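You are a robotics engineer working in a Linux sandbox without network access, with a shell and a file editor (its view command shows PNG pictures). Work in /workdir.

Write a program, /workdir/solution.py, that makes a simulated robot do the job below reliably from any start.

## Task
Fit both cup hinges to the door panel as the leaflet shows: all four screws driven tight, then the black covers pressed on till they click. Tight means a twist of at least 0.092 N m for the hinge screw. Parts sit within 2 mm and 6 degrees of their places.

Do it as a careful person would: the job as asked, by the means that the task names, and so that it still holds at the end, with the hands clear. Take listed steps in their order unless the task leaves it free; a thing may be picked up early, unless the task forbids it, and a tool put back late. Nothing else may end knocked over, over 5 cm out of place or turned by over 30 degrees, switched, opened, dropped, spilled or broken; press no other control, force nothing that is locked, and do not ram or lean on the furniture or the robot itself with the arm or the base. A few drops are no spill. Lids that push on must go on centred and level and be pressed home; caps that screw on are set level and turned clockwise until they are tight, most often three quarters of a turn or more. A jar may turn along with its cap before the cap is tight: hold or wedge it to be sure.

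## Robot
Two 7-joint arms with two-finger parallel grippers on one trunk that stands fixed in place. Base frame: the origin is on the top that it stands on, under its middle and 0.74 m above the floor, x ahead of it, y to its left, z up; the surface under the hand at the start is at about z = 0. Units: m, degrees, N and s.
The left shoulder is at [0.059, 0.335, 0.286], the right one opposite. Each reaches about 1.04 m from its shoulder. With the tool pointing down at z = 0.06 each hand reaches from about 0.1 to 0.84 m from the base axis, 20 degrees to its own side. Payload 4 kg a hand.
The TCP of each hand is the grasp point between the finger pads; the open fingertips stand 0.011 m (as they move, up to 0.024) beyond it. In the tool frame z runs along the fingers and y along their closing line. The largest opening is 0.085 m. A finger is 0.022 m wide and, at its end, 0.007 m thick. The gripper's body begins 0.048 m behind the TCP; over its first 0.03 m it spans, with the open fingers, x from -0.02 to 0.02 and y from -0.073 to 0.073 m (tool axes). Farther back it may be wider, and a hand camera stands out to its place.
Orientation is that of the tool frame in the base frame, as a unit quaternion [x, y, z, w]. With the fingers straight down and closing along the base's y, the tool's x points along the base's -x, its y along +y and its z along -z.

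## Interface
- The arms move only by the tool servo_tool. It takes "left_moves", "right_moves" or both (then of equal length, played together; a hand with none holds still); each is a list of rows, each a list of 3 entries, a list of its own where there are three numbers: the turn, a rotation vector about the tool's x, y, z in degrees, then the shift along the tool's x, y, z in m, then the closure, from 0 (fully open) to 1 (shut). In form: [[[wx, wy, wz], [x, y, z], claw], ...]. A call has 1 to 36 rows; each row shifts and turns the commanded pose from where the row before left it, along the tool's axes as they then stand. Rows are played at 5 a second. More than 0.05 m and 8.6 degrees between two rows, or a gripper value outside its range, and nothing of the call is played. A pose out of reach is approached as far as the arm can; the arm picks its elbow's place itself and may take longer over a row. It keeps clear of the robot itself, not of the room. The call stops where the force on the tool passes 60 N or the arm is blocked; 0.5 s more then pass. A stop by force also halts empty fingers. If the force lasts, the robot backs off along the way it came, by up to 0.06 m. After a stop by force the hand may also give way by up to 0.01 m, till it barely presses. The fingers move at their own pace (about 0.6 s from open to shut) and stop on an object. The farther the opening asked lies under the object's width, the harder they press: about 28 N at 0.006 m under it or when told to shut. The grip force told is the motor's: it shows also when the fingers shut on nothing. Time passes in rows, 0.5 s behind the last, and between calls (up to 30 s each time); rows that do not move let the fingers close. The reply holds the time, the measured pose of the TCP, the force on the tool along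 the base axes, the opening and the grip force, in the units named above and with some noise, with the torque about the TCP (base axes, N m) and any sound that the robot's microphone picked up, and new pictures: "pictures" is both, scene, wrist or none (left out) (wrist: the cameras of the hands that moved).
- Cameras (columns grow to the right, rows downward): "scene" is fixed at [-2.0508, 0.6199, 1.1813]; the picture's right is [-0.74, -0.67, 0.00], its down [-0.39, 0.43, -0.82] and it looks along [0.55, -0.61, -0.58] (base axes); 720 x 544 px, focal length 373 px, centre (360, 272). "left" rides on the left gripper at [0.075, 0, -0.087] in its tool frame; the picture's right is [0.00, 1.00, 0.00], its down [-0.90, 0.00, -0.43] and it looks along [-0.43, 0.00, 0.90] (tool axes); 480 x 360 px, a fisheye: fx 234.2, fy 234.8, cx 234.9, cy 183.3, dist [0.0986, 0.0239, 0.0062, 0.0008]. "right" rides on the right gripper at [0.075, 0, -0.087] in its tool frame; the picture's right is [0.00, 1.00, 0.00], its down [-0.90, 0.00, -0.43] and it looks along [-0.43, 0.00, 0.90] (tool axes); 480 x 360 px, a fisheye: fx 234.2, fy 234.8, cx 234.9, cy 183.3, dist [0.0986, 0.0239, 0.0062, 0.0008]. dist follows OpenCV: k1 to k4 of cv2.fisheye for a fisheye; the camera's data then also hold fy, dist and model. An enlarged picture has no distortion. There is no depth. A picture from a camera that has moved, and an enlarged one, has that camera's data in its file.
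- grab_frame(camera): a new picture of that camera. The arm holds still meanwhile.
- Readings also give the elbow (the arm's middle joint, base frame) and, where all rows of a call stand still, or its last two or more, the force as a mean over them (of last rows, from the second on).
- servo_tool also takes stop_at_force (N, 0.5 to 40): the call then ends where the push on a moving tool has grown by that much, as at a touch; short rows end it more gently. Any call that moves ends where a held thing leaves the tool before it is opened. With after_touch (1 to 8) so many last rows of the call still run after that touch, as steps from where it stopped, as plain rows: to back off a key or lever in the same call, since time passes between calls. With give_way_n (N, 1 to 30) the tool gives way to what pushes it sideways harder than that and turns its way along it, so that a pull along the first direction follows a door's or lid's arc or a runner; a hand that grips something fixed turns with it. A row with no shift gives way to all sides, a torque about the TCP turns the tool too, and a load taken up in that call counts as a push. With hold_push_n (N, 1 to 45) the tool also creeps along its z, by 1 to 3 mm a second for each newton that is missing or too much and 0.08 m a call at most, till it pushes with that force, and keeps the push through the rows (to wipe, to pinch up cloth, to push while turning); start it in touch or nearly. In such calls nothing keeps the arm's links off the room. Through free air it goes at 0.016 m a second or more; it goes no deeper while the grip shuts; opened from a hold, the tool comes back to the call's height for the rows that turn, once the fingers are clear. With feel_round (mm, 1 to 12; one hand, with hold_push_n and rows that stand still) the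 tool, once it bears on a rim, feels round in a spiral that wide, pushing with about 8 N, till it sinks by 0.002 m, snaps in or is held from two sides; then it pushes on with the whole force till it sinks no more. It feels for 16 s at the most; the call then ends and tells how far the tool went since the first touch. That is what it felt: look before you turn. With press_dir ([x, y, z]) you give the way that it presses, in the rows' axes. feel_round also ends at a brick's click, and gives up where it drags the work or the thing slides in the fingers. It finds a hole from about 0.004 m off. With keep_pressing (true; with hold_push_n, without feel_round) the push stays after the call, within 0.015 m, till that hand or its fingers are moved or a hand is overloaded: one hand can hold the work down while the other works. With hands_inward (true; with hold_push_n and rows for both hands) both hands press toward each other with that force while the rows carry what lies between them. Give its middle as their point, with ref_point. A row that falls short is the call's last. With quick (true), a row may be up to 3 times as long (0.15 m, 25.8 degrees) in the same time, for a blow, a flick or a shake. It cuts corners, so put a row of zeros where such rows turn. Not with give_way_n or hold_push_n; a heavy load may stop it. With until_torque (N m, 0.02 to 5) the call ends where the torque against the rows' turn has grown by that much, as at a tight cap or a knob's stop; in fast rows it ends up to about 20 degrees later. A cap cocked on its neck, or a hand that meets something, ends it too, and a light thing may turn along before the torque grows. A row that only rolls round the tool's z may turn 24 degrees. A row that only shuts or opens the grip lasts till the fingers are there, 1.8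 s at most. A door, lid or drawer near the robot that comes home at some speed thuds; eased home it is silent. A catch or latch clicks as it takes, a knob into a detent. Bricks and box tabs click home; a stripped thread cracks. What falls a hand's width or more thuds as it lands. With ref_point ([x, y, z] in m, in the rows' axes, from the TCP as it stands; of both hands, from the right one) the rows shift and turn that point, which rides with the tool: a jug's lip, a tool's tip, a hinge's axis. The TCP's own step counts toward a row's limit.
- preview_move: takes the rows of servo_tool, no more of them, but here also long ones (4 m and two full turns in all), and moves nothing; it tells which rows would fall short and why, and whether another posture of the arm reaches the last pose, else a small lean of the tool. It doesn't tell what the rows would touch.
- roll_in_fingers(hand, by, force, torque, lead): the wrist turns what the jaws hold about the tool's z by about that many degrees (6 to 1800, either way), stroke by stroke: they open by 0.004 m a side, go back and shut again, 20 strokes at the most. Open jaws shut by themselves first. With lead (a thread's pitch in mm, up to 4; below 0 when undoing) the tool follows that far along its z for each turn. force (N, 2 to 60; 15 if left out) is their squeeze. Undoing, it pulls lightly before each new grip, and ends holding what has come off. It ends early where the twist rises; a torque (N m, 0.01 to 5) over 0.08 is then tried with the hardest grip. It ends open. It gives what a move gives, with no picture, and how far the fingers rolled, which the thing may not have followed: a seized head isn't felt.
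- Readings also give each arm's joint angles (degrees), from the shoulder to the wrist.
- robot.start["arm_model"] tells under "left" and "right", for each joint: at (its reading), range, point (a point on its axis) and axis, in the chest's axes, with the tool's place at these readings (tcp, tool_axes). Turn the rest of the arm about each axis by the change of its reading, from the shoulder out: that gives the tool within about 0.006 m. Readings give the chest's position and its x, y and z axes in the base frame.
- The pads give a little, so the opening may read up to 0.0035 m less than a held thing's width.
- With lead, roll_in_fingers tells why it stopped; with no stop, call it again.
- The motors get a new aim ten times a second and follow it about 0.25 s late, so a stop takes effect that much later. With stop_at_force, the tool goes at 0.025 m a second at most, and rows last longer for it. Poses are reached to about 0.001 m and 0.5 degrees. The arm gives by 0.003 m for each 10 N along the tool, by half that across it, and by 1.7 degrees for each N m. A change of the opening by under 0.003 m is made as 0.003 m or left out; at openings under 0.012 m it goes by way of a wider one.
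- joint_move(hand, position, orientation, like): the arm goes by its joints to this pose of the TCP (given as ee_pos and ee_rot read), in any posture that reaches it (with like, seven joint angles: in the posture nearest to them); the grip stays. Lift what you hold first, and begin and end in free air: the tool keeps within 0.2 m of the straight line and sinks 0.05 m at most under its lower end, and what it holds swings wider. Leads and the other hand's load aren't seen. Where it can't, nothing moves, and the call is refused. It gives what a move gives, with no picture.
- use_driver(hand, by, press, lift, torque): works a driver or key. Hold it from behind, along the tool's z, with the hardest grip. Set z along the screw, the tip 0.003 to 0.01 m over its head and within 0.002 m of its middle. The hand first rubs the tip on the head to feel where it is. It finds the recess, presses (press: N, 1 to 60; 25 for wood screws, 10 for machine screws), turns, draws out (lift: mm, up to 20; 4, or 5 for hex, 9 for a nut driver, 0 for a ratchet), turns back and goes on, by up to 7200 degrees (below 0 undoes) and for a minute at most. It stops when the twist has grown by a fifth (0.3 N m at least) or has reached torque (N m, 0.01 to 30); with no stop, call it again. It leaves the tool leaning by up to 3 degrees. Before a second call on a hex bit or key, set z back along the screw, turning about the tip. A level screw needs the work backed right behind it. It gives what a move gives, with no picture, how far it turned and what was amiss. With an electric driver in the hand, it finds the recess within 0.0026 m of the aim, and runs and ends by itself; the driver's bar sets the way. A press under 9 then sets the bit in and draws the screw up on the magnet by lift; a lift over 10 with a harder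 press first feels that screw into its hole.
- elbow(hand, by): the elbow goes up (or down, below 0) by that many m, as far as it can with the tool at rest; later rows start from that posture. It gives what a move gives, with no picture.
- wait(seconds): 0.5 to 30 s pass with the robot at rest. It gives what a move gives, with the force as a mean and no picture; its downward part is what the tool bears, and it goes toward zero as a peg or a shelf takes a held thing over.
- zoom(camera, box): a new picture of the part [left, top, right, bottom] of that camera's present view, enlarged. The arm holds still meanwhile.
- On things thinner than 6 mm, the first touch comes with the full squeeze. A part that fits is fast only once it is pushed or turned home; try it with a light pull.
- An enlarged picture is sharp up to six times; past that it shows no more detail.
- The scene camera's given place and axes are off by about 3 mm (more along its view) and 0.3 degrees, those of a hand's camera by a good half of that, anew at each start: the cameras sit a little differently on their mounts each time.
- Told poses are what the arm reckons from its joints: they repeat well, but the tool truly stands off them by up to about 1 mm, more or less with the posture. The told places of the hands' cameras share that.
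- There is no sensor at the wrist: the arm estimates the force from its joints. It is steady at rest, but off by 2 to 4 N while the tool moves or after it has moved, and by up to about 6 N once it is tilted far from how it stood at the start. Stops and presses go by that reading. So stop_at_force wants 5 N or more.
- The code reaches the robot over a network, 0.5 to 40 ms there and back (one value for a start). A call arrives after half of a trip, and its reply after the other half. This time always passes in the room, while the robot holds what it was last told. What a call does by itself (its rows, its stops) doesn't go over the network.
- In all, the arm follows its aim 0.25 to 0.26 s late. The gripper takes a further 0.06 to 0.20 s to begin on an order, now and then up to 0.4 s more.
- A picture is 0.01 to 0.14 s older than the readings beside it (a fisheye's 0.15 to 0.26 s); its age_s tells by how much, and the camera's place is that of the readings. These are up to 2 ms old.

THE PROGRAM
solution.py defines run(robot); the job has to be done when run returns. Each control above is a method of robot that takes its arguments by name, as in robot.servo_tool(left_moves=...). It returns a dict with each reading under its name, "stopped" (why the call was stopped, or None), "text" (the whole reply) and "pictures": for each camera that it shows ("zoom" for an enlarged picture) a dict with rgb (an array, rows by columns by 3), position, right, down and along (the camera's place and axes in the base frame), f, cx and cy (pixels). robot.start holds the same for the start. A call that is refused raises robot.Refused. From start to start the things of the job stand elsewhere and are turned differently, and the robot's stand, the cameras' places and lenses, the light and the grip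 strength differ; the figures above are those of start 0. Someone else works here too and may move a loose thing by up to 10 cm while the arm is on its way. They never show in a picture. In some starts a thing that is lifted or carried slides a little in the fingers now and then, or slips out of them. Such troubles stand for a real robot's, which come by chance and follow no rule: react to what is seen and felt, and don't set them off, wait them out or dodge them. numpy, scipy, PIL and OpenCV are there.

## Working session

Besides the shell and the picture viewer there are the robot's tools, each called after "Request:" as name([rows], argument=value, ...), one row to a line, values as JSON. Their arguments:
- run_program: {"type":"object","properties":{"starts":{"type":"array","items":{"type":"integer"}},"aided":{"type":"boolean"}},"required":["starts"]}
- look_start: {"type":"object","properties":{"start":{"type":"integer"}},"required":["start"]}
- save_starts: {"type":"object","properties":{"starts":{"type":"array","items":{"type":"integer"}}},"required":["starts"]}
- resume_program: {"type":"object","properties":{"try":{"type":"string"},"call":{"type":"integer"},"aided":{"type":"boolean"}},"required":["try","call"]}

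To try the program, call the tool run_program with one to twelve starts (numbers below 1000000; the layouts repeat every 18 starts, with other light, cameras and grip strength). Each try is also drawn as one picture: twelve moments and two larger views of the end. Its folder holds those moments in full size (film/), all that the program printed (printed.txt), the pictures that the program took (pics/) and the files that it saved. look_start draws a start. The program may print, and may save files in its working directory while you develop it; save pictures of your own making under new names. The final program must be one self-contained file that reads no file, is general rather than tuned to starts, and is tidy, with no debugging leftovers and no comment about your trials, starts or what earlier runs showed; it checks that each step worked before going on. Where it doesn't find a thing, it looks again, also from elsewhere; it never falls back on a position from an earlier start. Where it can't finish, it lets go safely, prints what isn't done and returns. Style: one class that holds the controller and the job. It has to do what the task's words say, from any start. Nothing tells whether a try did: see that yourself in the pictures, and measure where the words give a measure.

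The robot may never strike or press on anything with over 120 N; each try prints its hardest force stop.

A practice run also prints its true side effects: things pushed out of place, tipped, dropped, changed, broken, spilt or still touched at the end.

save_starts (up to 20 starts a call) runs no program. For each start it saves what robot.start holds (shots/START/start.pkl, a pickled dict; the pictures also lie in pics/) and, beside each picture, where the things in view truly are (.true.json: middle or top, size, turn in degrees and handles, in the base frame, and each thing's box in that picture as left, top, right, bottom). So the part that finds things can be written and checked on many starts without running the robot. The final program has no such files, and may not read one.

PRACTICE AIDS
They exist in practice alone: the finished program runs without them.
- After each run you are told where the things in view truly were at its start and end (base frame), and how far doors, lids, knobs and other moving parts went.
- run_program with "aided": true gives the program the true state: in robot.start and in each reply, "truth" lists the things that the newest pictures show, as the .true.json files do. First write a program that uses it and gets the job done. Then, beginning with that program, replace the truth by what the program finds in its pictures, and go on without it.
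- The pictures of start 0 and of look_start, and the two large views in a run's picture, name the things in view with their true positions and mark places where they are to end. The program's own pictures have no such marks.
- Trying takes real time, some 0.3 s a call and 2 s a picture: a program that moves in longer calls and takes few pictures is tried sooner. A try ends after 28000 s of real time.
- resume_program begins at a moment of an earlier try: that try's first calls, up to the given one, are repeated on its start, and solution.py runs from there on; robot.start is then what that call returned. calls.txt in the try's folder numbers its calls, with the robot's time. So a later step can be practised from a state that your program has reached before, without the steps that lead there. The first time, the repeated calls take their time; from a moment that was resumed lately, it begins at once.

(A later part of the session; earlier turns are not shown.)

```bash
cd /workdir && cat src/f_job.py | sed -n 1,520p
```

```text
# ---------------------------------------------------------------- the robot at its job

class HingeFitter:
    """One hand works at a time while the other is parked. A step whose check fails is a setback;
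    it is then begun again from a new look, with other choices."""

    def __init__(self, robot):
        self.robot, self.state, self.sounds = robot, robot.start, ''
        self.arms = {hand: arm_model(robot.start, hand) for hand in HANDS}
        for arm, other in zip(self.arms.values(), reversed(self.arms.values())):
            arm.fence = boxes_of([Item(model=UPPER_ARM, frame=placed(other.shoulder * [1, 1, 0]))])
        self.lens = {hand: as_view(robot.start['pictures'][hand], np.eye(4)) for hand in HANDS}
        self.mount = {hand: inverse(self.tool(hand)) @ told_camera(robot.start['pictures'][hand]) for hand in HANDS}
        self.claw = {hand: 0.0 for hand in HANDS}
        self.hand, self.awake, self.parked, self.load = HANDS[0], False, False, None
        self.things, self.missed_at, self.mirages, self.dead_ends = [], [], [], []
        self.stand = self.add(STAND, np.eye(4))
        self.wall = self.add(WALL, placed((0.565, 0, 0)))
        self.unseen = self.add(UNSEEN, placed((0, 1.2, 0)))
        self.panel = self.driver = self.block = None
        self.cups = [Item(name=f'the {side} hinge', seat=placed((x * MM, y * MM, CUP_FLOOR)), hinge=None, cover=None,
                          presses=0) for side, (x, y) in zip(('right', 'left'), CUPS)]
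        self.holes = [Item(name=f'the {side} screw of {cup.name}', cup=cup, y=y, screw=None,
                           tried=False, driven=False, tight=False)
                      for cup in self.cups for side, y in zip(('right', 'left'), HOLES_Y)]
        self.setbacks, self.dice = 0, np.random.default_rng(0)

    # ------------------------------------------------------------ readings and what is known

    def call(self, name, **arguments):
        try:
            reply = getattr(self.robot, name)(**arguments)
        except self.robot.Refused as refusal:
            raise Trouble(f'{name} was refused: {refusal}')
        if 'left_ee_pos' in reply:
            self.state = reply
        self.sounds += str(reply.get('heard') or '')
        return reply

    def reading(self, name, hand=None):
        return np.array(self.state[f'{hand or self.hand}_{name}'])

    def late(self):
        return self.state['time'] > TIME_LIMIT

    def tool(self, hand=None):
        frame = placed(self.reading('ee_pos', hand))
        frame[:3, :3] = Rotation.from_quat(self.reading('ee_rot', hand)).as_matrix()
        return frame

    def joints(self, hand=None):
        return np.radians(self.reading('joint angles', hand))

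    def add(self, model, frame, score=1.0, certain=True):
        """Notes a thing. Its seat is its frame on the panel once it is fitted there."""
        self.things.append(Item(model=model, frame=frame, score=score, certain=certain, seat=None,
                                examined=False, moves=0, misses=0))
        return self.things[-1]

    def miss(self, thing, point):
        """Forgets a thing, which is to be looked for round a point."""
        self.things.remove(thing)
        self.missed_at.append(point[:2])

    def loose(self, model):
        return [thing for thing in self.things if thing.model.name == model.name and thing.seat is None]

    @staticmethod
    def promise(part):
        return part.score * 0.4 ** part.misses

    def fitted(self):
        return [thing for thing in self.things if thing.seat is not None]

    def fix(self, thing, seat):
        thing.frame, thing.seat = self.panel.frame @ seat, seat

    def move_panel(self, frame):
        self.panel.frame = frame
        for thing in self.fitted():
            self.fix(thing, thing.seat)

    def move_block(self, frame):
        self.block.frame, self.driver.frame = frame, frame @ DRIVER.rest

    @staticmethod
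    def flange(cup, y=0.0):
        """The frame on the panel's face under a point of a hinge's flange."""
        return cup.seat @ placed((FLANGE_X * MM, y * MM, PANEL_TOP - CUP_FLOOR))

    def mouth(self, hole):
        return (self.panel.frame @ self.flange(hole.cup, hole.y))[:3, 3]

    def obstacles(self, *spared):
        """The boxes of all that stands about, but for faint sightings."""
        spared += (self.load.thing,) if self.load else ()
        return boxes_of(thing for thing in self.things if thing not in spared and thing.certain)

    def screens(self, *spared):
        """The boxes of what is tall enough to hide a part from a camera."""
        tall = (HINGE, PANEL, SCREW_BLOCK, DRIVER, BLOCK, RACK, LEAFLET, STAND)
        return boxes_of(thing for thing in self.things if thing.model in tall and thing not in spared)

    def spheres(self, hand):
        """The room that a hand takes as it is now."""
        spheres = hand_spheres(min(self.reading('opening', hand), 0.085))
        if self.load and hand == self.hand:
            return np.vstack([spheres, load_spheres(self.load.thing.model, self.load.hold)])
        return spheres

    def pads(self):
        return [(fingers(round(self.reading('opening') / MM)), self.tool())]

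    def in_hand(self):
        return [(self.load.thing.model, self.tool() @ self.load.hold)] if self.load else []

    # ------------------------------------------------------------ moving

    def rows(self, frames):
        steps = [inverse(first) @ second for first, second in zip([self.tool(), *frames], frames)]
        return [[Rotation.from_matrix(step[:3, :3]).as_rotvec(degrees=True).tolist(), step[:3, 3].tolist(),
                 self.claw[self.hand]] for step in steps]

    def play(self, frames, **options):
        """Takes the tool through frames and lets it come to rest. Tells whether a wanted touch
        ended the move."""
        rows, stopped = self.rows([*frames, frames[-1], frames[-1]]), None
        while rows and not stopped:
            stopped = self.call('servo_tool', **{f'{self.hand}_moves': rows[:36]}, **options)['stopped']
            rows = rows[36:]
        if stopped:
            self.call('wait', seconds=0.6)
        if self.load and self.reading('opening') < self.load.grasp.width - 4 * MM:
            thing, self.load = self.load.thing, None
            self.miss(thing, self.tool()[:3, 3])
            raise Trouble(f'the {thing.model.name} slipped out of the fingers')
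        if stopped and not self.load and 'left the tool' in stopped:
            return self.slide(frames[-1], 6 * MM, **options)  # it was only something that the fingertips pressed on
        if stopped and not options:
            raise Trouble(f'a move was stopped: {stopped}')
        return bool(stopped)

    def slide(self, frame, step=0.02, **options):
        return self.play(between(self.tool(), frame, step), **options)

    def rise(self, height, step=0.015):
        self.slide(shifted(self.tool(), UP * height), step)

    def feel(self, height, force=8, step=4 * MM):
        """Goes straight up or down until it touches or has come that far. Tells whether it touched."""
        return self.slide(shifted(self.tool(), UP * height), step, stop_at_force=force)

    def settle(self, frame, point, tolerance):
        """Goes to a frame and corrects until a point of the tool is where that frame puts it."""
        self.slide(frame, 0.012)
        for _ in range(10):
            error = apply(frame, point) - apply(self.tool(), point)
            if np.linalg.norm(error * [1, 1, 0.3]) < tolerance:
                break
            self.slide(shifted(self.tool(), 0.6 * error))

    def grip(self, opening):
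        claw = float(np.clip(1 - opening / 0.085, 0, 1))
        if claw != self.claw[self.hand]:
            self.claw[self.hand] = claw
            self.play([self.tool()])

    def would_fall_short(self, frames):
        rows = self.rows([*frames[5:-1:len(frames) // 36 + 1], frames[-1]])
        return f'{self.hand} hand would fall short' in self.call('preview_move', **{f'{self.hand}_moves': rows})

    def travel(self, goal):
        """Takes the hand to a frame by a way that is clear."""
        way = route(self.arms[self.hand], self.joints(), self.tool(), goal, self.spheres(self.hand), self.obstacles())
        if way and not self.would_fall_short(way.frames):
            self.parked = False
            for leg in (way.frames[5:6], way.frames[6:-5], [goal]):
                corners = [self.tool(), *leg]
                if not alike(corners[0], corners[-1], 3 * MM, 2):
                    self.play([frame for a, b in zip(corners, corners[1:]) for frame in between(a, b, 0.035, 8)])
        if not alike(self.tool(), goal, 8 * MM, 4):
            self.dead_ends.append(goal)
            raise Trouble('the arm has no clear way to its goal')

    def raise_elbow(self):
        """Undoes the sideways drift of the elbow that long moves leave behind."""
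        shoulder_bend, swivel = np.degrees(self.joints()[1:3])
        if 30 < abs(swivel) and (shoulder_bend > 0 or abs(swivel) < 60):
            self.call('elbow', hand=self.hand, by=0.2)

    def park(self):
        """Takes the hand up and aside, and leaves the arm in its plain posture."""
        if self.parked:
            return
        shoulder, bearing = self.arms[self.hand].shoulder * [1, 1, 0], 55 * SIDE[self.hand]
        frame = tool_frames([*shoulder + 0.36 * direction(bearing) + 0.35 * UP, bearing + 180, 0])
        try:
            self.travel(frame)
            self.raise_elbow()
        except Trouble:
            self.feel(0.36 - self.tool()[2, 3], 15, 0.03)
            outward = (self.tool()[:3, 3] - shoulder) * [1, 1, 0]
            self.slide(shifted(self.tool(), 0.3 * unit(outward) - outward), 0.03)
        if not alike(self.tool(), frame, 0.02, 5) or np.abs(self.joints()[[2, 4]]).max() > 0.6:
            self.call('joint_move', hand=self.hand, position=frame[:3, 3].tolist(), like=[-bearing, 10, 0, 90, 0, 80, 0],
                      orientation=Rotation.from_matrix(frame[:3, :3]).as_quat().tolist())
        self.parked = True

    def use(self, hand):
        if hand != self.hand:
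            self.park()
            self.hand = hand

    def choose(self, options):
        """The cheapest option whose hand can go through all its stops. An option has a hand, a cost
        and stops (frame, spheres, boxes). After setbacks the costs are shaken, to try other ways."""
        best, ways, found = None, {}, 0
        for option in options:
            option.total = option.cost + (option.hand != self.hand) * 0.4 + self.dice.random() * min(self.setbacks, 4) * 0.3
        for option in sorted(options, key=lambda option: option.total):
            if found >= 4 or len(ways) > 80 or best and option.total > best.total - 0.3:
                break
            joints, frame, key = self.joints(option.hand), self.tool(option.hand), option.hand.encode()
            for goal, spheres, boxes in option.stops:
                key += goal.tobytes()
                if key not in ways:
                    ways[key] = route(self.arms[option.hand], joints, frame, goal, spheres, boxes)
                if ways[key] is None:
                    break
                option.total += ways[key].cost + 3 * sum(alike(goal, end, 0.015, 8) for end in self.dead_ends)
                joints, frame = ways[key].joints, goal
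            else:
                found += 1
                best = option if best is None or option.total < best.total else best
        return best

    def plan(self, options):
        """Chooses among options; if none can be reached, again from a better posture."""
        if not self.load:
            self.raise_elbow()
        option = self.choose(options)
        if options and not option:
            self.raise_elbow() if self.load else self.park()
            option = self.choose(options)
        return option

    # ------------------------------------------------------------ seeing

    def camera(self):
        return self.tool() @ self.mount[self.hand]

    def overview(self):
        """The upper part of the hand camera's picture, where the fingers are not in the way."""
        picture = self.call('grab_frame', camera=self.hand)['pictures'][self.hand]
        return as_view({**picture, 'rgb': picture['rgb'][:205]}, self.camera(), self.in_hand())

    def closeup(self, point, size, in_front=None):
        """An enlarged picture that reaches by size to all sides of a point."""
        local, lens = apply(inverse(self.camera()), point), self.lens[self.hand]
        pixels = lens_pixels(lens, (local[:2] + circle(2 * size, corners=4)) / local[2])
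        corners = np.clip([pixels.min(0), pixels.max(0)], 0, lens.rgb.shape[1::-1])
        picture = self.call('zoom', camera=self.hand, box=[int(value) for value in corners.flat])['pictures']['zoom']
        return as_view(picture, self.camera(), self.pads() + self.in_hand() if in_front is None else in_front)

    def calibrate(self):
        """Finds how far the camera sits off its told place, from where it shows the open pads."""
        for _ in range(4):
            tool, model = self.tool(), fingers(round(self.reading('opening') / MM, 1))
            views = [self.closeup(apply(tool, (0.011, side * 0.0455, -0.007)), 0.02, ()) for side in (-1, 1)]
            shifts = (grid((8, 8, 8), 1) * [1, 0.7, 1.4] * MM) @ tool[:3, :3].T
            frame, score = best_guess(model, shifted(tool, shifts), views, 'xyz', (5, 2, 1), axes=tool)
            if score > 0.2:
                self.mount[self.hand] = inverse(frame) @ self.camera()
                return
            self.slide(turned(tool, 20 * SIDE[self.hand]))  # for another light and background

    def look_at(self, point, distances, slant, yaws, leans=(0, 12, -12, 25, -25, 40)):
        """Brings a camera to one of the distances from a point, which it then sees at a slant
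        from the fingers' direction. Of the leans of its sight line, small ones are preferred."""
        ray, options, boxes = np.array([-np.sin(np.radians(slant)), 0, np.cos(np.radians(slant))]), [], self.obstacles()
        sights, screens = list(product(distances, yaws, leans)), self.screens()
        for hand in (self.hand,) if self.load else HANDS:
            eye, spheres = self.mount[hand][:3, 3], self.spheres(hand)
            frames = np.array([tool_frames([*point, yaw, slant + lean]) @ placed(-eye - distance * ray)
                               for distance, yaw, lean in sights])
            costs = strain(self.arms[hand], frames[:, None], spheres + [0, 0, 0, 0.015], boxes)
            options += [Item(hand=hand, stops=[(frame, spheres, boxes)],
                             cost=cost + (lean / 20) ** 2 + 3 * (distance / distances[0] - 1)
                             + 3 * screened(point + UP * 5 * MM, apply(frame, eye), screens, 2 * MM))
                        for frame, cost, (distance, _, lean) in zip(frames, costs, sights) if cost < np.inf]
        option = self.plan(options)
        if option is None:
            raise Trouble('no camera can be brought over the place')
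        self.use(option.hand)
        self.travel(option.stops[0][0])

    def look_over(self, point):
        self.look_at(np.array([*point[:2], 0]), (0.41, 0.46, 0.58), 8, range(0, 360, 90))
        if not self.load:
            self.grip(0.085)
        return self.overview()

    def find(self, model, spots, level, step, sure):
        """Looks down on one spot after another until a large thing shows. Gives its frame and the views."""
        views = []
        for spot in spots:
            views.append(self.look_over(spot))
            centre = np.array([*spot[:2], 0])
            guesses = scan(model, [placed(centre, yaw) for yaw in range(-60, 61, 4)], views[-1],
                           placed(centre + UP * level), 0.25, step, 4)
            frame, score = best_fit(refine(model, guess, views[-1:], blurs=(2, 1)) for guess in guesses)
            if score > sure:
                return frame, views
        raise Trouble(f'the {model.name} was not found')

    def find_panel(self, spots):
        frame, views = self.find(PANEL, spots, PANEL_TOP, 3 * MM, 0.38)
        self.panel = self.panel or self.add(PANEL, frame)
        self.move_panel(frame)
        return views

    def find_furnishings(self, views):
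        """Finds what stands round the panel, and frees the room that was unseen until then."""
        centre = self.panel.frame[:3, 3]
        leaflets = [placed(centre + (0.17, 0, 0), yaw, 36.2) for yaw in (-4, 0, 4)]
        fits = {LEAFLET: sweep(LEAFLET, leaflets, views, (0.1, 0.15, 0)),
                RACK: sweep(RACK, [placed(centre + (0.03, -0.43, 0))], views, (0.12, 0.12, 0)),
                SCREW_BLOCK: sweep(SCREW_BLOCK, [placed(centre - (0.19, 0, 0))], views, (0.07, 0.12, 0)),
                DRIVER: orange_handle(placed(centre + (0.05, 0.22, 0)) @ DRIVER.rest, views, 0.15)}
        if min(score for _, score in fits.values()) < 0.11:
            raise Trouble('not all that stands round the panel was found')
        things = {model: self.add(model, frame) for model, (frame, _) in fits.items()}
        self.driver = things[DRIVER]
        self.block = self.add(BLOCK, footing(DRIVER, self.driver.frame))
        both = joined([(BLOCK, np.eye(4)), (DRIVER, DRIVER.rest)], UP * 0.1, 1)
        self.move_block(best_guess(both, shifted(self.block.frame, grid((0.02, 0.02, 0), 2 * MM)), views, 'xy', (2, 1), share=0)[0])
        self.add(HAND_TOOLS, self.block.frame)
        self.wall.frame = placed((things[LEAFLET].frame[0, 3] + 0.19, 0, 0))
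        self.unseen.frame = placed((0, things[RACK].frame[1, 3] - 0.1, 0))

    def tiles(self, point):
        """Enlarged pictures that cover the table round a point, with their middles."""
        centres = [np.array([*point[:2] + shift, 0]) for shift in (*rectangle(0.16, 0.16), np.zeros(2))]
        return [(self.closeup(centre, 0.105), centre) for centre in centres]

    def supports(self, model, point, eye, doubt=0.0):
        """Where a part may rest, on a cover, the panel or the table, that is seen at a point."""
        def foot(height):
            return eye + (point - eye) * (eye[2] - height - model.level) / (eye[2] - point[2]) - UP * model.level

        feet = []
        for thing in self.loose(COVER) * (model is SCREW) + [self.panel]:
            corner = thing.model.boxes[0][1]
            spot = foot(thing.frame[2, 3] + corner[2])
            outside = (np.abs(apply(inverse(thing.frame), spot)) - corner)[:2].max()
            feet += [spot] * bool(outside <= doubt)
            if outside <= -doubt:
                return feet
        return feet + [foot(0)]

    def on_rim(self, point, margin):
        """Whether a point is at an edge of the panel or at one of its cups."""
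        local = apply(inverse(self.panel.frame), point)[:2]
        return (abs((np.abs(local) - PANEL.boxes[0][1][:2]).max()) < margin
                or min(np.linalg.norm(local - cup.seat[:2, 3]) for cup in self.cups) < 0.026 + margin)

    def in_bore(self, point):
        """Whether a point is over one of the panel's cups or holes."""
        bores = [((self.panel.frame @ cup.seat)[:3, 3], 0.02) for cup in self.cups]
        bores += [(self.mouth(hole), 4.5 * MM) for hole in self.holes]
        return any(np.linalg.norm((point - centre)[:2]) < radius for centre, radius in bores)

    def twins(self, model, frame):
        """The known loose parts of a kind that are where the frame puts one."""
        return [thing for thing in self.loose(model) if same_place(model, frame, thing.model, thing.frame)]

    def is_fitted(self, model, frame):
        """Whether a sighting is of a part that is fitted already."""
        return any(thing.model.name == model.name and same_place(model, frame, thing.model, thing.frame)
                   for thing in self.fitted())

    def note(self, model, frame, score, doubtful, eye, screens, margin):
        """Keeps a sighting of a loose part, unless something known stands there."""
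        point = footing(model, frame)[:3, 3] + UP * model.level
        if (screened(point, eye, boxes_of(screens), margin) or self.is_fitted(model, frame)
                or not -0.07 < point[0] < self.wall.frame[0, 3]):
            return
        score *= 0.6 ** (doubtful + sum(kind is model and same_place(model, frame, kind, place) for kind, place in self.mirages))
        certain, twins = score > 0.14 and not (doubtful and model is SCREW), self.twins(model, frame)
        if not twins:
            self.add(model, frame, score, certain)
        elif score > twins[0].score:
            vars(twins[0]).update(model=model, frame=frame, score=score, certain=certain)

    def find_parts(self, tiles, hinges):
        """Notes the hinges, of the given models, and the covers and screws that the tiles show."""
        screens = [thing for thing in self.things if thing is not self.panel
                   and not any(thing in self.loose(model) for model in (HINGE, COVER, SCREW))]
        for models in (hinges, [COVER]):
            wanted = 2 - sum(thing.model is models[0] for thing in self.fitted())
            for model, (view, centre) in product(models * (wanted > 0), tiles):
                eye = view.frame[:3, 3]
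                for guess in sightings(model, centre, 0, view, 0.1, MM, 5):
                    point = footing(model, guess)[:3, 3]
                    guess = shifted(guess, self.supports(model, point + UP * model.level, eye)[0] - point)
                    frame, score = all_round(model, *refine(model, guess, [view], blurs=(2, 1), share=1), view)
                    if score > 0.14:
                        self.note(model, frame, score if score > 0.24 else score / 2,
                                  self.on_rim(footing(model, frame)[:3, 3], 0.01), eye, screens, -2 * MM)
            for thing in sorted(self.loose(models[0]), key=self.promise, reverse=True)[wanted:]:
                self.things.remove(thing)
            screens += self.loose(HINGE)
        for view, centre in tiles:
            eye = view.frame[:3, 3]
            for point, strength in specks(view, centre + UP * SCREW.level, 0.12):
                foot = self.supports(SCREW, point, eye)[0]
                doubtful = self.on_rim(foot, 0.01) or screened(point, eye, boxes_of(self.loose(COVER)), 4 * MM)
                if not self.in_bore(foot):
                    self.note(SCREW, placed(foot) @ SCREW.rest, strength, doubtful, eye, screens, 2 * MM)

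    def survey_spots(self):
        y, shake = self.panel.frame[1, 3], self.dice.uniform(-0.02, 0.02, 2) * min(self.setbacks, 2)
        return [shake + spot for spot in ((0.42, y + 0.11), (0.12, y + 0.11), (0.12, y - 0.21), (0.42, y - 0.21))]

    def survey(self):
        views, tiles = self.find_panel([(0.36, y) for y in (0.15, 0.5, -0.2, 0.7, -0.5)]), []
        x, y = self.panel.frame[:2, 3]
        views.append(self.look_over((min(x + 0.05, 0.42), y + 0.24)))
        for spot in self.survey_spots():
            views.append(self.look_over(spot))
            tiles += self.tiles(spot)
        views.append(self.look_over((min(x + 0.03, 0.42), y - 0.4)))
        self.move_panel(refine(PANEL, self.panel.frame, views, blurs=(2, 1), share=0)[0])
        self.find_furnishings(views)
        self.find_parts(tiles, [HINGE])

    def search(self, spots):
        """Looks for loose parts round the spots, from well over whatever may stand there."""
        if self.tool()[2, 3] < 0.15:
            self.feel(0.05)
        tiles = []
        for spot in spots:
            self.look_over(spot)
            tiles += self.tiles(spot)
        self.find_parts(tiles, HINGES)

    def match_screw(self, middle, view):
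        """The frame and agreement of a loose screw. It lies on something, leans in a free hole,
        or has come to stand on one of its ends."""
        feet = self.supports(SCREW, middle, view.frame[:3, 3], 0.01)
        fits = [match(SCREW, placed(foot) @ SCREW.rest, view, 0.017) for foot in feet]
        upright = [match(model, placed(foot) @ model.rest, view, 0.017) for foot in feet for model in UPRIGHT_SCREWS]
        fits += [(frame, 0.85 * score) for frame, score in upright if score > 0.24 and not self.in_bore(frame[:3, 3])]
        fits += [leaning_screw(model, self.mouth(hole), view) for hole in self.holes for model in LEANING_SCREWS
                 if hole.cup.hinge and not hole.screw and np.linalg.norm(self.mouth(hole) - middle) < 0.02]
        return best_fit((frame, score * (glitter(view, frame) > 0.04)) for frame, score in fits)

    def locate(self, thing):
        """Takes a close look at a loose part. Tells whether it shows. If not, it is forgotten,
        unless the last close look showed it: then it may just be hidden from here."""
        model, middle = thing.model, apply(thing.frame, thing.model.middle)
        view = self.closeup(middle, model.size)
        frame, score = self.match_screw(middle, view) if model is SCREW else match_askew(model, thing.frame, view)
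        if score > model.sure and not self.is_fitted(model, frame):
            for twin in set(self.twins(model, frame)) - {thing}:
                self.things.remove(twin)
            vars(thing).update(frame=frame, score=1.0, certain=True, examined=True)
            return True
        if thing.examined:
            thing.misses, thing.examined = thing.misses + 1, False
            self.dead_ends.append(self.tool())
            return False
        self.mirages.append((model, thing.frame))
        if thing.certain:
            self.miss(thing, middle)
        else:
            self.things.remove(thing)
        return False

    def locate_driver(self):
        """Takes a close look at the driver's top from over it. Tells whether it is there."""
        view = self.closeup(apply(self.driver.frame, UP * 0.19), DRIVER.size)
        frame, score = match(DRIVER, self.driver.frame, view, 0.02)
        there = score > DRIVER.sure and orange_handle(frame, [view], 0)[1] > 0.15
        if not there:
            frame, _ = orange_handle(self.driver.frame, [self.look_over(self.driver.frame[:3, 3])], 0.13)
        self.move_block(footing(DRIVER, frame))
        return there

    def locate_panel(self, seat):
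        """Corrects the panel's place from a close look at one of its seats."""
        point, parts = seat[:3, 3], [(PANEL, np.eye(4))] + [(thing.model, thing.seat) for thing in self.fitted()]
        wide, near = [self.closeup(apply(self.panel.frame, point), size) for size in (0.09, 0.035)]
        around, shifts = joined(parts, point, 0.12), grid((0.012, 0.012, 0), 1.5 * MM) - UP * self.panel.frame[2, 3]
        frame, _ = best_guess(around, shifted(self.panel.frame, shifts), [wide], 'xyZ', share=0)
        raised, _ = refine(around, frame, [wide], 'xyzZ', blurs=(2, 1, 1), share=0)
        frame = shifted(frame, (raised - frame)[:3, 3] * 0.4 * (abs(raised[2, 3]) < 3 * MM))  # depth shows poorly
        frame, score = refine(joined(parts, point, 0.036), frame, [near], 'xyZ', share=0.4)
        if score < 0.25:
            self.find_panel([self.panel.frame[:2, 3] + shift for shift in ((0, 0), (0, 0.1), (0, -0.1))])
            raise Trouble('the panel is not where it was seen')
        self.move_panel(frame)

    def locate_load(self):
        """Finds how the held thing sits in the fingers. Tells whether it is still held well."""
        load, model, tool = self.load, self.load.thing.model, self.tool()
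        views = [self.closeup(apply(tool @ load.hold, point), size, self.pads()) for point, size in model.details]
        axes, spot = placed(yaw=tool_pose(tool)[3]), load.grasp.spot

        def swung(hold, angle):
            return tool @ placed(spot, pitch=angle) @ shifted(hold, -spot)

        slides = grid((model.swing * 0.22 * MM, 0, 0), 1.5 * MM)[:, None] - np.outer(np.linspace(-0.4, 1, 71) * model.play, UP)
        guesses = [shifted(swung(load.taken, angle), apply(axes, slides.reshape(-1, 3)))
                   for angle in range(-model.swing, model.swing + 1, 7)]
        options = dict(views=views, freedom=model.freedom, blurs=(5, 3, 1.5), axes=axes, share=0)
        frame, score = best_guess(model, np.vstack(guesses), **options)
        frame, score = best_fit([(frame, score)] + [refine(model, swung(inverse(tool) @ frame, angle), **options)
```

```bash
cd /workdir && cat src/f_job.py | sed -n 520,975p
```

```text
        frame, score = best_fit([(frame, score)] + [refine(model, swung(inverse(tool) @ frame, angle), **options)
                                                    for angle in (-4, -2, 2, 4) if 'Y' in model.freedom])
        if score < model.sure:
            return False
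        load.hold = inverse(tool) @ frame
        return alike(inverse(load.hold) @ placed(spot), inverse(load.taken) @ placed(spot), 0.6 * model.play + MM, max(model.swing, 8))

    def locate_screw(self, hole):
        """Tells whether a screw shows in a hole, and notes how deep it is in."""
        seat = self.flange(hole.cup, hole.y)
        mouth, depths = self.panel.frame @ seat, np.arange(-1.5, 11 if hole.driven else 1.5, 0.5) * MM
        view = self.closeup(apply(mouth, UP * 8 * MM), 0.018)
        frame, score = best_guess(SCREW, shifted(mouth @ STANDING, -np.outer(depths, UP)), [view], 'xy',
                                  others=[(thing.model, thing.frame) for thing in (self.panel, hole.cup.hinge)])
        _, bare = best_guess(BARE_HOLE, shifted(mouth, grid((1.5 * MM, 1.5 * MM, 0), 0.5 * MM)), [view], 'xy')
        found = inverse(mouth) @ frame
        if score > max(0.12, 0.65 * bare) and np.linalg.norm(found[:2, 3]) < 2.5 * MM:
            hole.screw = hole.screw or self.add(SCREW, frame)
            self.fix(hole.screw, seat @ found)
        elif hole.screw:
            self.miss(hole.screw, frame[:3, 3])
            hole.screw = None
        return hole.screw is not None

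    # ------------------------------------------------------------ taking and setting down

    def arrivals(self, hand, grasp_, hold, goals, boxes):
        """The options to bring a part, so held, to goals. A goal has the part's frame, a cost,
        and the shifts from there along which the tool comes in."""
        ways = np.array([[shifted(goal.frame @ inverse(hold), shift) for shift in goal.way] for goal in goals])
        spheres = np.vstack([hand_spheres(grasp_.width), hand_spheres(min(grasp_.width + 7 * MM, 0.085))])
        costs = strain(self.arms[hand], ways, spheres, boxes)
        return [(goal, way[0], cost + goal.cost) for goal, way, cost in zip(goals, ways, costs) if cost < np.inf]

    def transfers(self, thing, frame, goals, final):
        """The options to take a thing from a frame and bring it to one of the goals."""
        model, boxes, options = thing.model, self.obstacles(thing), []
        all_boxes, screens = boxes + boxes_of([Item(model=model, frame=frame)]), self.screens(thing, self.stand)
        marks = apply(frame, [model.middle] + [np.zeros(3)] * (model is SCREW)) + UP * 2 * MM
        for grasp_, hand in product(model.grasps, HANDS):
            if final and not grasp_.final:
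                continue
            tool, spread, shut = frame @ inverse(grasp_.hold), hand_spheres(grasp_.opening), hand_spheres(grasp_.width)
            swept = np.vstack([spread, shut] + [shut * [1, 0, 1, 1]] * (thing.misses < 3))  # nothing else between the pads
            way = np.array([shifted(tool, UP * model.hover * part) for part in (1, 0.5, 0)])
            cost = grasp_.cost + strain(self.arms[hand], way[None], swept, boxes)[0]
            if cost < np.inf:
                blind = any(screened(point, (way[0] @ self.mount[hand])[:3, 3], screens, 3 * MM) for point in marks)
                laden = np.vstack([shut, load_spheres(model, grasp_.hold)])
                options += [Item(hand=hand, thing=thing, grasp=grasp_, goal=goal, blind=blind, cost=cost + 4 * blind + more,
                                 stops=[(way[0], spread, all_boxes), (entry, laden, boxes)])
                            for goal, entry, more in self.arrivals(hand, grasp_, grasp_.hold, goals(grasp_.hold), boxes)]
        return options

    def rests(self, model):
        """Goals that set a part down on a free place of the panel."""
        frames, boxes = [], self.obstacles(self.panel, self.stand)
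        for x, y in product((-0.055, -0.01), (-0.09, 0, 0.09)):
            point = apply(self.panel.frame, (x, y, PANEL_TOP))
            if gaps(np.array([[*point, 0.04]]), boxes, 0)[0] > 0:
                frames += [placed(point, yaw) @ model.rest for yaw in range(0, 360, 30)]
        return [Item(frame=frame, cost=0, way=[UP * model.hover, UP * 2 * MM]) for frame in frames]

    def pick(self, model):
        """The loose part to take next; looks for one if none is known. A screw, a faint sighting
        and a part that couldn't be taken are looked at closely first."""
        for looks in range(12):
            if self.missed_at:
                self.search([self.missed_at.pop()])
            if max(map(self.promise, self.loose(model)), default=0) < (0.14 if looks % 4 == 3 else 0.03):
                self.search(self.survey_spots())
            if not self.loose(model) or self.late():
                break
            thing = max(self.loose(model), key=self.promise)
            if thing.examined or thing.certain and not (model is SCREW or thing.misses):
                return thing
            thing.score *= 0.8
            self.look_at(apply(thing.frame, model.middle), (0.16, 0.19, 0.24), 17, range(0, 360, 30))
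            if self.locate(thing):
                return thing
        raise Trouble(f'no loose {model.name} was found')

    def relay(self, thing, goals=None):
        """The option to move a thing onto the panel, so that it lies well for the goals, if any."""
        rests = self.rests(thing.model)
        for rest in rests if goals else ():
            rest.cost = min((option.cost for option in self.transfers(thing, rest.frame, goals, True)), default=np.inf)
        rests = [rest for rest in rests if rest.cost < np.inf]
        return self.plan(self.transfers(thing, thing.frame, lambda hold: rests, False)) if rests else None

    def make_room(self, thing):
        """The option to move a loose part that hems a thing in."""
        near = [other for model in (HINGE, COVER) for other in self.loose(model)
                if other is not thing and difference(other.frame, thing.frame)[0] < 0.1]
        return near and self.relay(min(near, key=lambda other: difference(other.frame, thing.frame)[0]))

    def shove(self, screw):
        """Makes a screw lie better: one that stands on end is pushed over with a pad, any other is
        pinched as it lies and dragged into the open. Tells whether a way for that was found."""
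        upright, middle, boxes = on_end(screw.frame), apply(screw.frame, SCREW.middle), self.obstacles(screw)
        height = bottom(SCREW, screw.frame) + pad_end(0.009) + (11 if upright else 1.2) * MM
        spheres, options = np.vstack([hand_spheres(0.028), hand_spheres(0.009) * [1, 0, 1, 1]]), []
        for hand, yaw, aside, side in product(HANDS, range(0, 360, 10), (0, 3, -3, 6, -6, 8.5, -8.5), (-1, 1)):
            frame = tool_frames([*middle[:2], height, yaw, 0]) @ placed((aside * MM, 0, 0))
            stroke = side * 0.025 * frame[:3, int(upright)]
            way = shifted(frame, [UP * 0.03, 0 * UP, stroke / 2, stroke])
            free = gaps(np.array([[*middle + stroke, 0]]), boxes, 0)[0]
            cost = (strain(self.arms[hand], way[None], spheres, boxes)[0] + (aside / 6) ** 2
                    + 4 * max(1 - free / 0.03, 0) + 2 * self.on_rim(middle + stroke, 0.015))
            options += [Item(hand=hand, cost=cost, way=way, stops=[(way[0], spheres, boxes)])] * bool(cost < np.inf)
        option = self.plan(options)
        if option:
            screw.moves, screw.misses, screw.examined = screw.moves + 1, screw.misses + 1, False
            self.use(option.hand)
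            self.grip(0.028)
            self.travel(option.way[0])
            self.dead_ends.append(option.way[0])
            self.settle(shifted(option.way[1], UP * 0.022), np.zeros(3), 0.5 * MM)
            if not self.feel(-0.022, step=3 * MM):
                self.grip(0.028 if upright else 0)
                self.slide(option.way[3], 3 * MM, stop_at_force=10)
                screw.frame = shifted(screw.frame, (self.tool() - option.way[1])[:3, 3] * [1, 1, 0])
                self.grip(0.028)
            self.rise(0.03)
        return option is not None

    def fetch(self, model, goals):
        """Takes up a part so that it can be brought to one of the goals. Where it lies badly for
        that, it is first set down on the panel in a better way."""
        for _ in range(5):
            if self.load:
                return
            thing = self.driver if model is DRIVER else self.pick(model)
            option = direct = self.plan(self.transfers(thing, thing.frame, goals, True))
            if model is not DRIVER and not (direct and direct.total < 5 + 2 * thing.moves):
                option = self.relay(thing, goals) or direct
            if model is not DRIVER and (not option or thing.misses % 3 == 2):
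                option = self.make_room(thing) or option
            awkward = not option or option.total > 9 + 2 * thing.moves or thing.misses % 4 == 3
            if model is SCREW and (awkward or on_end(thing.frame)) and self.shove(thing):
                continue
            if not option:
                thing.misses, thing.examined = thing.misses + 1, False
                break
            if self.take(option) and option is not direct:
                option.thing.moves += 1
                self.set_down([option.goal])
        if not self.load:
            raise Trouble(f'no way to take the {model.name} was found')

    def take(self, option):
        """Takes up a thing, unless a close look shows that it lies otherwise than was thought."""
        thing, grasp_, model, planned = option.thing, option.grasp, option.thing.model, option.thing.frame
        self.use(option.hand)
        self.grip(min(grasp_.opening, self.reading('opening')))
        self.travel(option.stops[0][0])
        self.grip(grasp_.opening)
        there = self.locate_driver() if model is DRIVER else option.blind and thing.examined or self.locate(thing)
        if not there or not alike(planned, thing.frame, 0.01, 12):
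            return False
        target = thing.frame @ inverse(grasp_.hold)
        self.settle(shifted(target, UP * model.hover * (0.4 if model is SCREW else 0.9)), grasp_.spot, MM)
        self.feel(target[2, 3] + 2 * MM - self.tool()[2, 3], step=3 * MM)
        if self.tool()[2, 3] < target[2, 3] + 4 * MM:
            lower = min(thing.misses, 2) * 0.7 * MM
            self.settle(shifted(target, -UP * lower), grasp_.spot, (0.35 if model is SCREW else 0.8) * MM)
            hold = shifted(grasp_.hold, (apply(inverse(self.tool()) @ target, grasp_.spot) - grasp_.spot) * [1, 0, 1])
            self.grip(0)
            if abs(self.reading('opening') - grasp_.width) < 2.5 * MM:
                self.load, thing.misses = Item(thing=thing, grasp=grasp_, taken=hold, hold=hold, misses=0), 0
                self.rise(model.hover, 0.008)
                return True
            self.grip(grasp_.opening)
        thing.misses, thing.examined = thing.misses + 1, not option.blind
        self.dead_ends.append(option.stops[0][0])
        self.rise(target[2, 3] + model.hover - self.tool()[2, 3])
        raise Trouble(f'the fingers did not get hold of the {model.name}')

    def bring(self, goals):
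        """Carries the load to where the way in to the best of the goals begins. Gives that goal."""
        load, boxes, spheres = self.load, self.obstacles(), self.spheres(self.hand)
        option = self.plan([Item(hand=self.hand, goal=goal, cost=cost, stops=[(entry, spheres, boxes)])
                            for goal, entry, cost in self.arrivals(self.hand, load.grasp, load.hold, goals, boxes)])
        if option is None:
            self.dead_ends.append(self.tool())
            raise Trouble(f'no way to bring the {load.thing.model.name} was found')
        self.travel(option.stops[0][0])
        return option.goal

    def present(self, model, goals):
        """Fetches a part, brings it to one of the goals and makes sure how it is held. Gives the goal."""
        if self.load and not (self.load.thing.model.name == model.name and self.load.grasp.final):
            self.put_aside()
        self.fetch(model, goals)
        goal, planned = self.bring(goals(self.load.hold)), self.load.hold
        if not self.locate_load():
            self.put_aside()
            raise Trouble(f'the {model.name} did not sit well in the fingers')
        return goal if difference(planned, self.load.hold)[1] < 6 else self.bring(goals(self.load.hold))

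    def height_over(self, frame, point=np.zeros(3)):
        return (apply(self.tool() @ self.load.hold, point) - apply(frame, point))[2]

    def hover(self, frame, height, point=np.zeros(3), tolerance=0.5 * MM):
        """Brings the load over a frame and down to a height, with its given point precisely in place.
        After setbacks it aims a little aside. Tells whether it got there without a touch."""
        aside = self.dice.uniform(-1, 1, 3) * [1, 1, 0] * min(self.setbacks, 4) * 0.25 * MM
        target = shifted(frame @ inverse(self.load.hold), aside + UP * height)
        self.slide(shifted(target, UP * max(self.height_over(frame, point) - height, 0)), 0.012)
        if self.feel(height - self.height_over(frame, point)):
            return False
        self.settle(target, apply(self.load.hold, point), tolerance)
        return True

    def insert(self, frame, height, slack, tolerance, point=np.zeros(3), force=6):
        """Lowers the load from a height into its frame. If it stops short by more than the slack,
        it is lifted clear again."""
        if self.hover(frame, height, point, tolerance):
            self.feel(-height - 4 * MM, force, min(height / 6, 2 * MM))
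        if self.height_over(frame, point) > slack:
            self.load.misses += 1
            self.rise(height + 0.01, 4 * MM)
            raise Trouble(f'the {self.load.thing.model.name} did not go in')

    def snapped(self):
        """Whether something was heard to snap on, and not to pop off again."""
        return self.sounds.rfind('snap') > self.sounds.rfind('pop')

    def press(self, force):
        """Pushes down until something snaps on or the push has a force, and then takes the push off."""
        for _ in range(16):
            if not self.snapped() and self.reading('force')[2] < force:
                self.rise(-1.5 * MM)
        self.rise(max(self.reading('force')[2] - 3, 0) * 0.33 * MM)

    def release(self, spare, height):
        """Opens the fingers by so much and lifts them off. Gives the thing."""
        load, self.load = self.load, None
        load.thing.frame = self.tool() @ load.hold
        self.grip(load.grasp.width + spare)
        self.rise(height, 6 * MM)
        return load.thing

    def set_down(self, goals):
        goal, model = self.bring(goals), self.load.thing.model
        if self.hover(goal.frame, 4 * MM, tolerance=MM):
            self.feel(-(4.5 if model is SCREW else 8) * MM, 6, MM)
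        vars(self.release(0.012, model.hover)).update(frame=goal.frame, examined=False)

    def put_aside(self):
        """Sets the load down on the panel or where it came from; the driver goes into its block."""
        thing = self.load.thing
        if thing is self.driver:
            self.return_driver()
        else:
            self.set_down(self.rests(thing.model) + [Item(frame=thing.frame, cost=2, way=[UP * thing.model.hover, UP * 2 * MM])])

    # ------------------------------------------------------------ the steps of the job

    def fit_hinge(self, cup):
        def goals(hold):
            frame = self.panel.frame @ cup.seat
            aside = (frame @ inverse(hold))[:3, 1] * (0.06 if abs(hold[1, 1]) > 0.7 else 0.045)
            return [Item(frame=frame, cost=0, way=[side * aside + UP * 0.06, UP * 0.06, UP * 0.03, UP * 0]) for side in (-1, 1)]

        self.present(HINGE, goals)
        self.locate_panel(cup.seat @ placed(UP * (PANEL_TOP - CUP_FLOOR)))
        seat = self.panel.frame @ cup.seat
        self.insert(seat, PANEL_TOP - CUP_FLOOR + 3 * MM, 4 * MM, 0.55 * MM, force=8)
        hinge = self.release(0.02, HINGE.hover)
        view = self.closeup(apply(seat, UP * HINGE.level), HINGE.size)
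        frame, score = best_fit(refine(HINGE, turned(seat, yaw) @ LEAN, [view], blurs=(5, 3, 1.5),
                                       others=[(PANEL, self.panel.frame)]) for yaw in (-6, 0, 6))
        hinge.model, hinge.frame = HINGE, frame
        if score < HINGE.sure or not alike(frame, seat @ LEAN, 3 * MM, 1.5 + 0.2 * self.setbacks):
            raise Trouble('the hinge does not sit true in its cup')
        cup.hinge, cup.seat = hinge, turned(cup.seat, wrap(heading(frame[:3, 0]) - heading(seat[:3, 0])))
        self.fix(hinge, cup.seat @ LEAN)

    def stand_screw(self, hole):
        seat = self.flange(hole.cup, hole.y)

        def goals(hold):
            frames = [(turned(self.panel.frame @ seat @ STANDING, yaw), yaw) for yaw in range(-150, 181, 30)]
            return [Item(frame=frame, cost=(yaw / 120) ** 2, yaw=yaw,
                         way=[side * frame[:3, 1] * 0.03 + UP * 0.025, UP * 0.025, UP * 0])
                    for frame, yaw in frames for side in (-1, 1)]

        if hole.tried and not self.load:
            self.look_at(self.mouth(hole) + UP * 8 * MM, (0.18, 0.22), 12, range(0, 360, 30), (-30, 30))
            self.locate_panel(seat)
            if self.locate_screw(hole):
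                return
            hole.tried = self.locate(self.add(SCREW, placed(self.mouth(hole)) @ SCREW.rest, certain=False))
        goal = self.present(SCREW, goals)
        entry, hole.tried = self.tool(), True
        self.locate_panel(seat)
        self.insert(turned(self.panel.frame @ seat @ STANDING, goal.yaw), 4.7 * MM, 1.7 * MM, 0.25 * MM, SCREW_TIP, 5)
        hole.screw = self.release(7 * MM, 0.025)
        self.slide(entry, 0.012)
        self.fix(hole.screw, seat @ STANDING)
        self.locate_panel(seat)
        if not self.locate_screw(hole):
            raise Trouble('the screw did not stay in its hole')

    def drive_screw(self, hole):
        seat = self.flange(hole.cup, hole.y)

        def goals(hold):
            frames = [turned(self.panel.frame @ hole.screw.seat, yaw) for yaw in range(0, 360, 30)]
            return [Item(frame=frame, cost=0.5 * (1 + (frame @ inverse(hold))[0, 0]),
                         way=[UP * 0.035 - (frame @ inverse(hold))[:3, 0] * 0.018, UP * 0.012, -UP * 0.012])
                    for frame in frames]

        yaw = heading(self.present(DRIVER, goals).frame[:3, 0])
        self.dead_ends.append(self.tool())  # another try is to come from another side
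        self.locate_panel(seat)
        if not self.locate_screw(hole):
            raise Trouble('the screw is no longer in its hole')
        head = apply(hole.screw.frame, UP * 2.1 * MM)
        if not self.hover(placed(head, yaw), 7 * MM):
            self.rise(0.01)
            raise Trouble('the driver touched something on its way down')
        self.sounds, hole.driven = '', True
        self.call('use_driver', hand=self.hand, by=7200, press=12, lift=5, torque=0.13)
        deepest, clicked = self.tool(), 'click' in self.sounds
        self.withdraw()
        self.locate_load()
        if not clicked or (deepest @ self.load.hold)[2, 3] > (self.panel.frame @ seat @ DRIVEN)[2, 3] + 2 * MM:
            raise Trouble('the screw was not driven home')
        hole.tight = True
        self.fix(hole.screw, seat @ DRIVEN)
        self.fix(hole.cup.hinge, hole.cup.seat)

    def withdraw(self):
        """Eases the bit out of the screw, so that it doesn't lift the panel."""
        for _ in range(5):
            self.rise(2 * MM, MM)
        self.rise(0.03, 0.005)

    def return_driver(self):
        home = self.block.frame @ DRIVER.rest
        aside = -(home @ inverse(self.load.hold))[:3, 0] * 0.025
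        self.bring([Item(frame=home, cost=0, way=[aside + UP * 0.1, UP * 0.08, UP * 0])])
        self.locate_load()
        frame, score = match(BLOCK, self.block.frame, self.closeup(apply(self.block.frame, UP * BLOCK.level), BLOCK.size), 0.02)
        if score < BLOCK.sure:
            spots = [self.block.frame[:2, 3] + shift for shift in ((0, 0), (-0.08, 0), (0, -0.08))]
            self.block.frame = self.find(BLOCK, spots, BLOCK.level, 2 * MM, 0.3)[0]
            raise Trouble('the tool block is not where it was seen')
        self.block.frame = frame
        self.insert(frame @ DRIVER.rest, 0.07, 6 * MM, 0.6 * MM, force=10)
        self.release(0.03, 0.06)
        self.move_block(frame)

    def fit_cover(self, cup):
        seat = self.flange(cup)

        def goals(hold):
            frame = self.panel.frame @ seat
            back = -frame[:3, 0] * 0.012
            return [Item(frame=turned(frame, yaw), yaw=yaw, cost=0.5 * (1 + (turned(frame, yaw) @ inverse(hold))[0, 0]),
                         way=[back + UP * 0.075, back + UP * 0.02, UP * 0.011, UP * 0]) for yaw in (0, 180)]

        for sighting in self.loose(SCREW):
            self.things.remove(sighting)
        goal = self.present(COVER, goals)
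        self.locate_panel(seat)
        frame = turned(self.panel.frame @ seat @ placed(COVER_AIMS[cup.presses % len(COVER_AIMS)]), goal.yaw)
        self.slide(shifted(frame @ inverse(self.load.hold), goal.way[1]), 0.012)
        self.insert(frame, 4 * MM, 3.5 * MM, 0.3 * MM)
        self.hover(frame, self.height_over(frame), tolerance=0.3 * MM)
        cup.presses, self.sounds = cup.presses + 1, ''
        self.press(25)
        cover = self.release(0.019, 0.025)
        cover.frame = shifted(frame, UP * 1.5 * MM)
        if not self.snapped():
            self.press_from_above()
        self.feel(0.06, 15, 6 * MM)
        if not self.snapped():
            raise Trouble('the cover did not click')
        cup.cover = cover
        self.fix(cover, seat)

    def press_from_above(self):
        """Presses on a cover with the fingertips; between the pads it slides under a hard push."""
        self.grip(0.046)
        self.feel(-0.02, 6, 2 * MM)
        self.press(32)

    def wake(self):
        """Lifts both hands clear, parks them, and calibrates their cameras."""
        for self.hand in HANDS:
            x, _, z = self.tool()[:3, 3]
            self.rise(max(0.33 - z, 0), 0.03)
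            self.slide(shifted(self.tool(), (min(0.45 - x, 0), 0, 0)), 0.03)
        for self.hand in HANDS[::-1]:
            self.parked = False
            self.park()
            self.calibrate()
        self.awake = True

    def steps_left(self):
        """What remains to do, in its order, as (description, method, arguments)."""
        steps = [] if self.awake else [('get the arms ready', self.wake, ())]
        steps += [] if self.driver else [('find the panel and the parts', self.survey, ())]
        steps += [(f'fit {cup.name}', self.fit_hinge, (cup,)) for cup in self.cups if not cup.hinge]
        standing = [(f'set {hole.name}', self.stand_screw, (hole,)) for hole in self.holes if not hole.screw]
        driving = [(f'tighten {hole.name}', self.drive_screw, (hole,)) for hole in self.holes if not hole.tight]
        if self.load and self.load.thing is self.driver and (standing or not driving):
            steps.append(('put the driver back', self.return_driver, ()))
        return steps + standing + driving + [(f'press the cover on {cup.name}', self.fit_cover, (cup,))
                                             for cup in self.cups if not cup.cover]

    def let_go(self):
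        """Sets the load down right where it is, by touch, and lifts the hand clear."""
        self.feel(-self.tool()[2, 3])
        self.miss(self.release(0.015, 0.08), self.tool()[:3, 3])

    def start_afresh(self, for_good=False):
        """Frees the hand and takes the arm back to its plain posture. The driver, which can't stand
        by itself, is only let go of outside its block at the very end."""
        if self.load:
            self.attempt('put the load aside', self.put_aside)
        if self.load and (for_good or self.load.thing is not self.driver):
            self.let_go()
        if not self.load:
            self.park()

    def attempt(self, description, step, arguments=()):
        try:
            step(*arguments)
        except Trouble as trouble:
            print(f'Trying to {description}: {trouble}.')
            return False
        return True

    def run(self):
        for _ in range(120):
            if not self.steps_left() or self.setbacks > 15 or self.late():
                break
            if self.attempt(*self.steps_left()[0]):
                self.setbacks, self.dead_ends = 0, []
            else:
                self.setbacks += 1
                if self.setbacks % 4 == 0 or self.load and self.load.misses >= 2:
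                    self.attempt('start afresh', self.start_afresh)
        self.attempt('clear the hands', self.start_afresh, (True,))
        for description, _, _ in self.steps_left():
            print(f'Not done: {description}.')


def run(robot):
    HingeFitter(robot).run()
```

```bash
cd /workdir && (timeout 500 python fake.py 0 10 > /tmp/f1.txt 2>&1 & timeout 500 python fake.py 7 13 > /tmp/f2.txt 2>&1; wait); tail -n 30 /tmp/f1.txt /tmp/f2.txt
```

```text
==> /tmp/f1.txt <==
layout 0
Trying to set the right screw of the right hinge: no way to take the screw was found.
   hl hl sr* sl* sl* sr sr sr* sr sr* sr dl cl cr* cr sim 738 cpu 46
layout 10
   hr hr cl* sr* sl* sl sr sl sl* sr dl cl cl sim 726 cpu 41

==> /tmp/f2.txt <==
layout 7
   joint_move right [-118.  -36.  -62.   98.  -32.   99. -125.] [ 0.35 -0.35  0.36]
   joint_move left [ 63. -32.  83.  92.  32.  92. -35.] [0.27 0.63 0.35]
  take screw [ -17. -104.] l pose [177. -35.] -> [165. -35.] cost 7.1 RELAY 23s
  take cover [ 29. -98.] l pose [ 7. 60.] -> [-25.  60.] cost 10.5 RELAY 47s
   hl hl sl* sl sl* sl sr sr* sr* sr dl cl cr sim 733 cpu 50
layout 13
   hl hl sl* sr* sr* sr sr sr sr dl cr* cr cl* cl sim 667 cpu 41
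```

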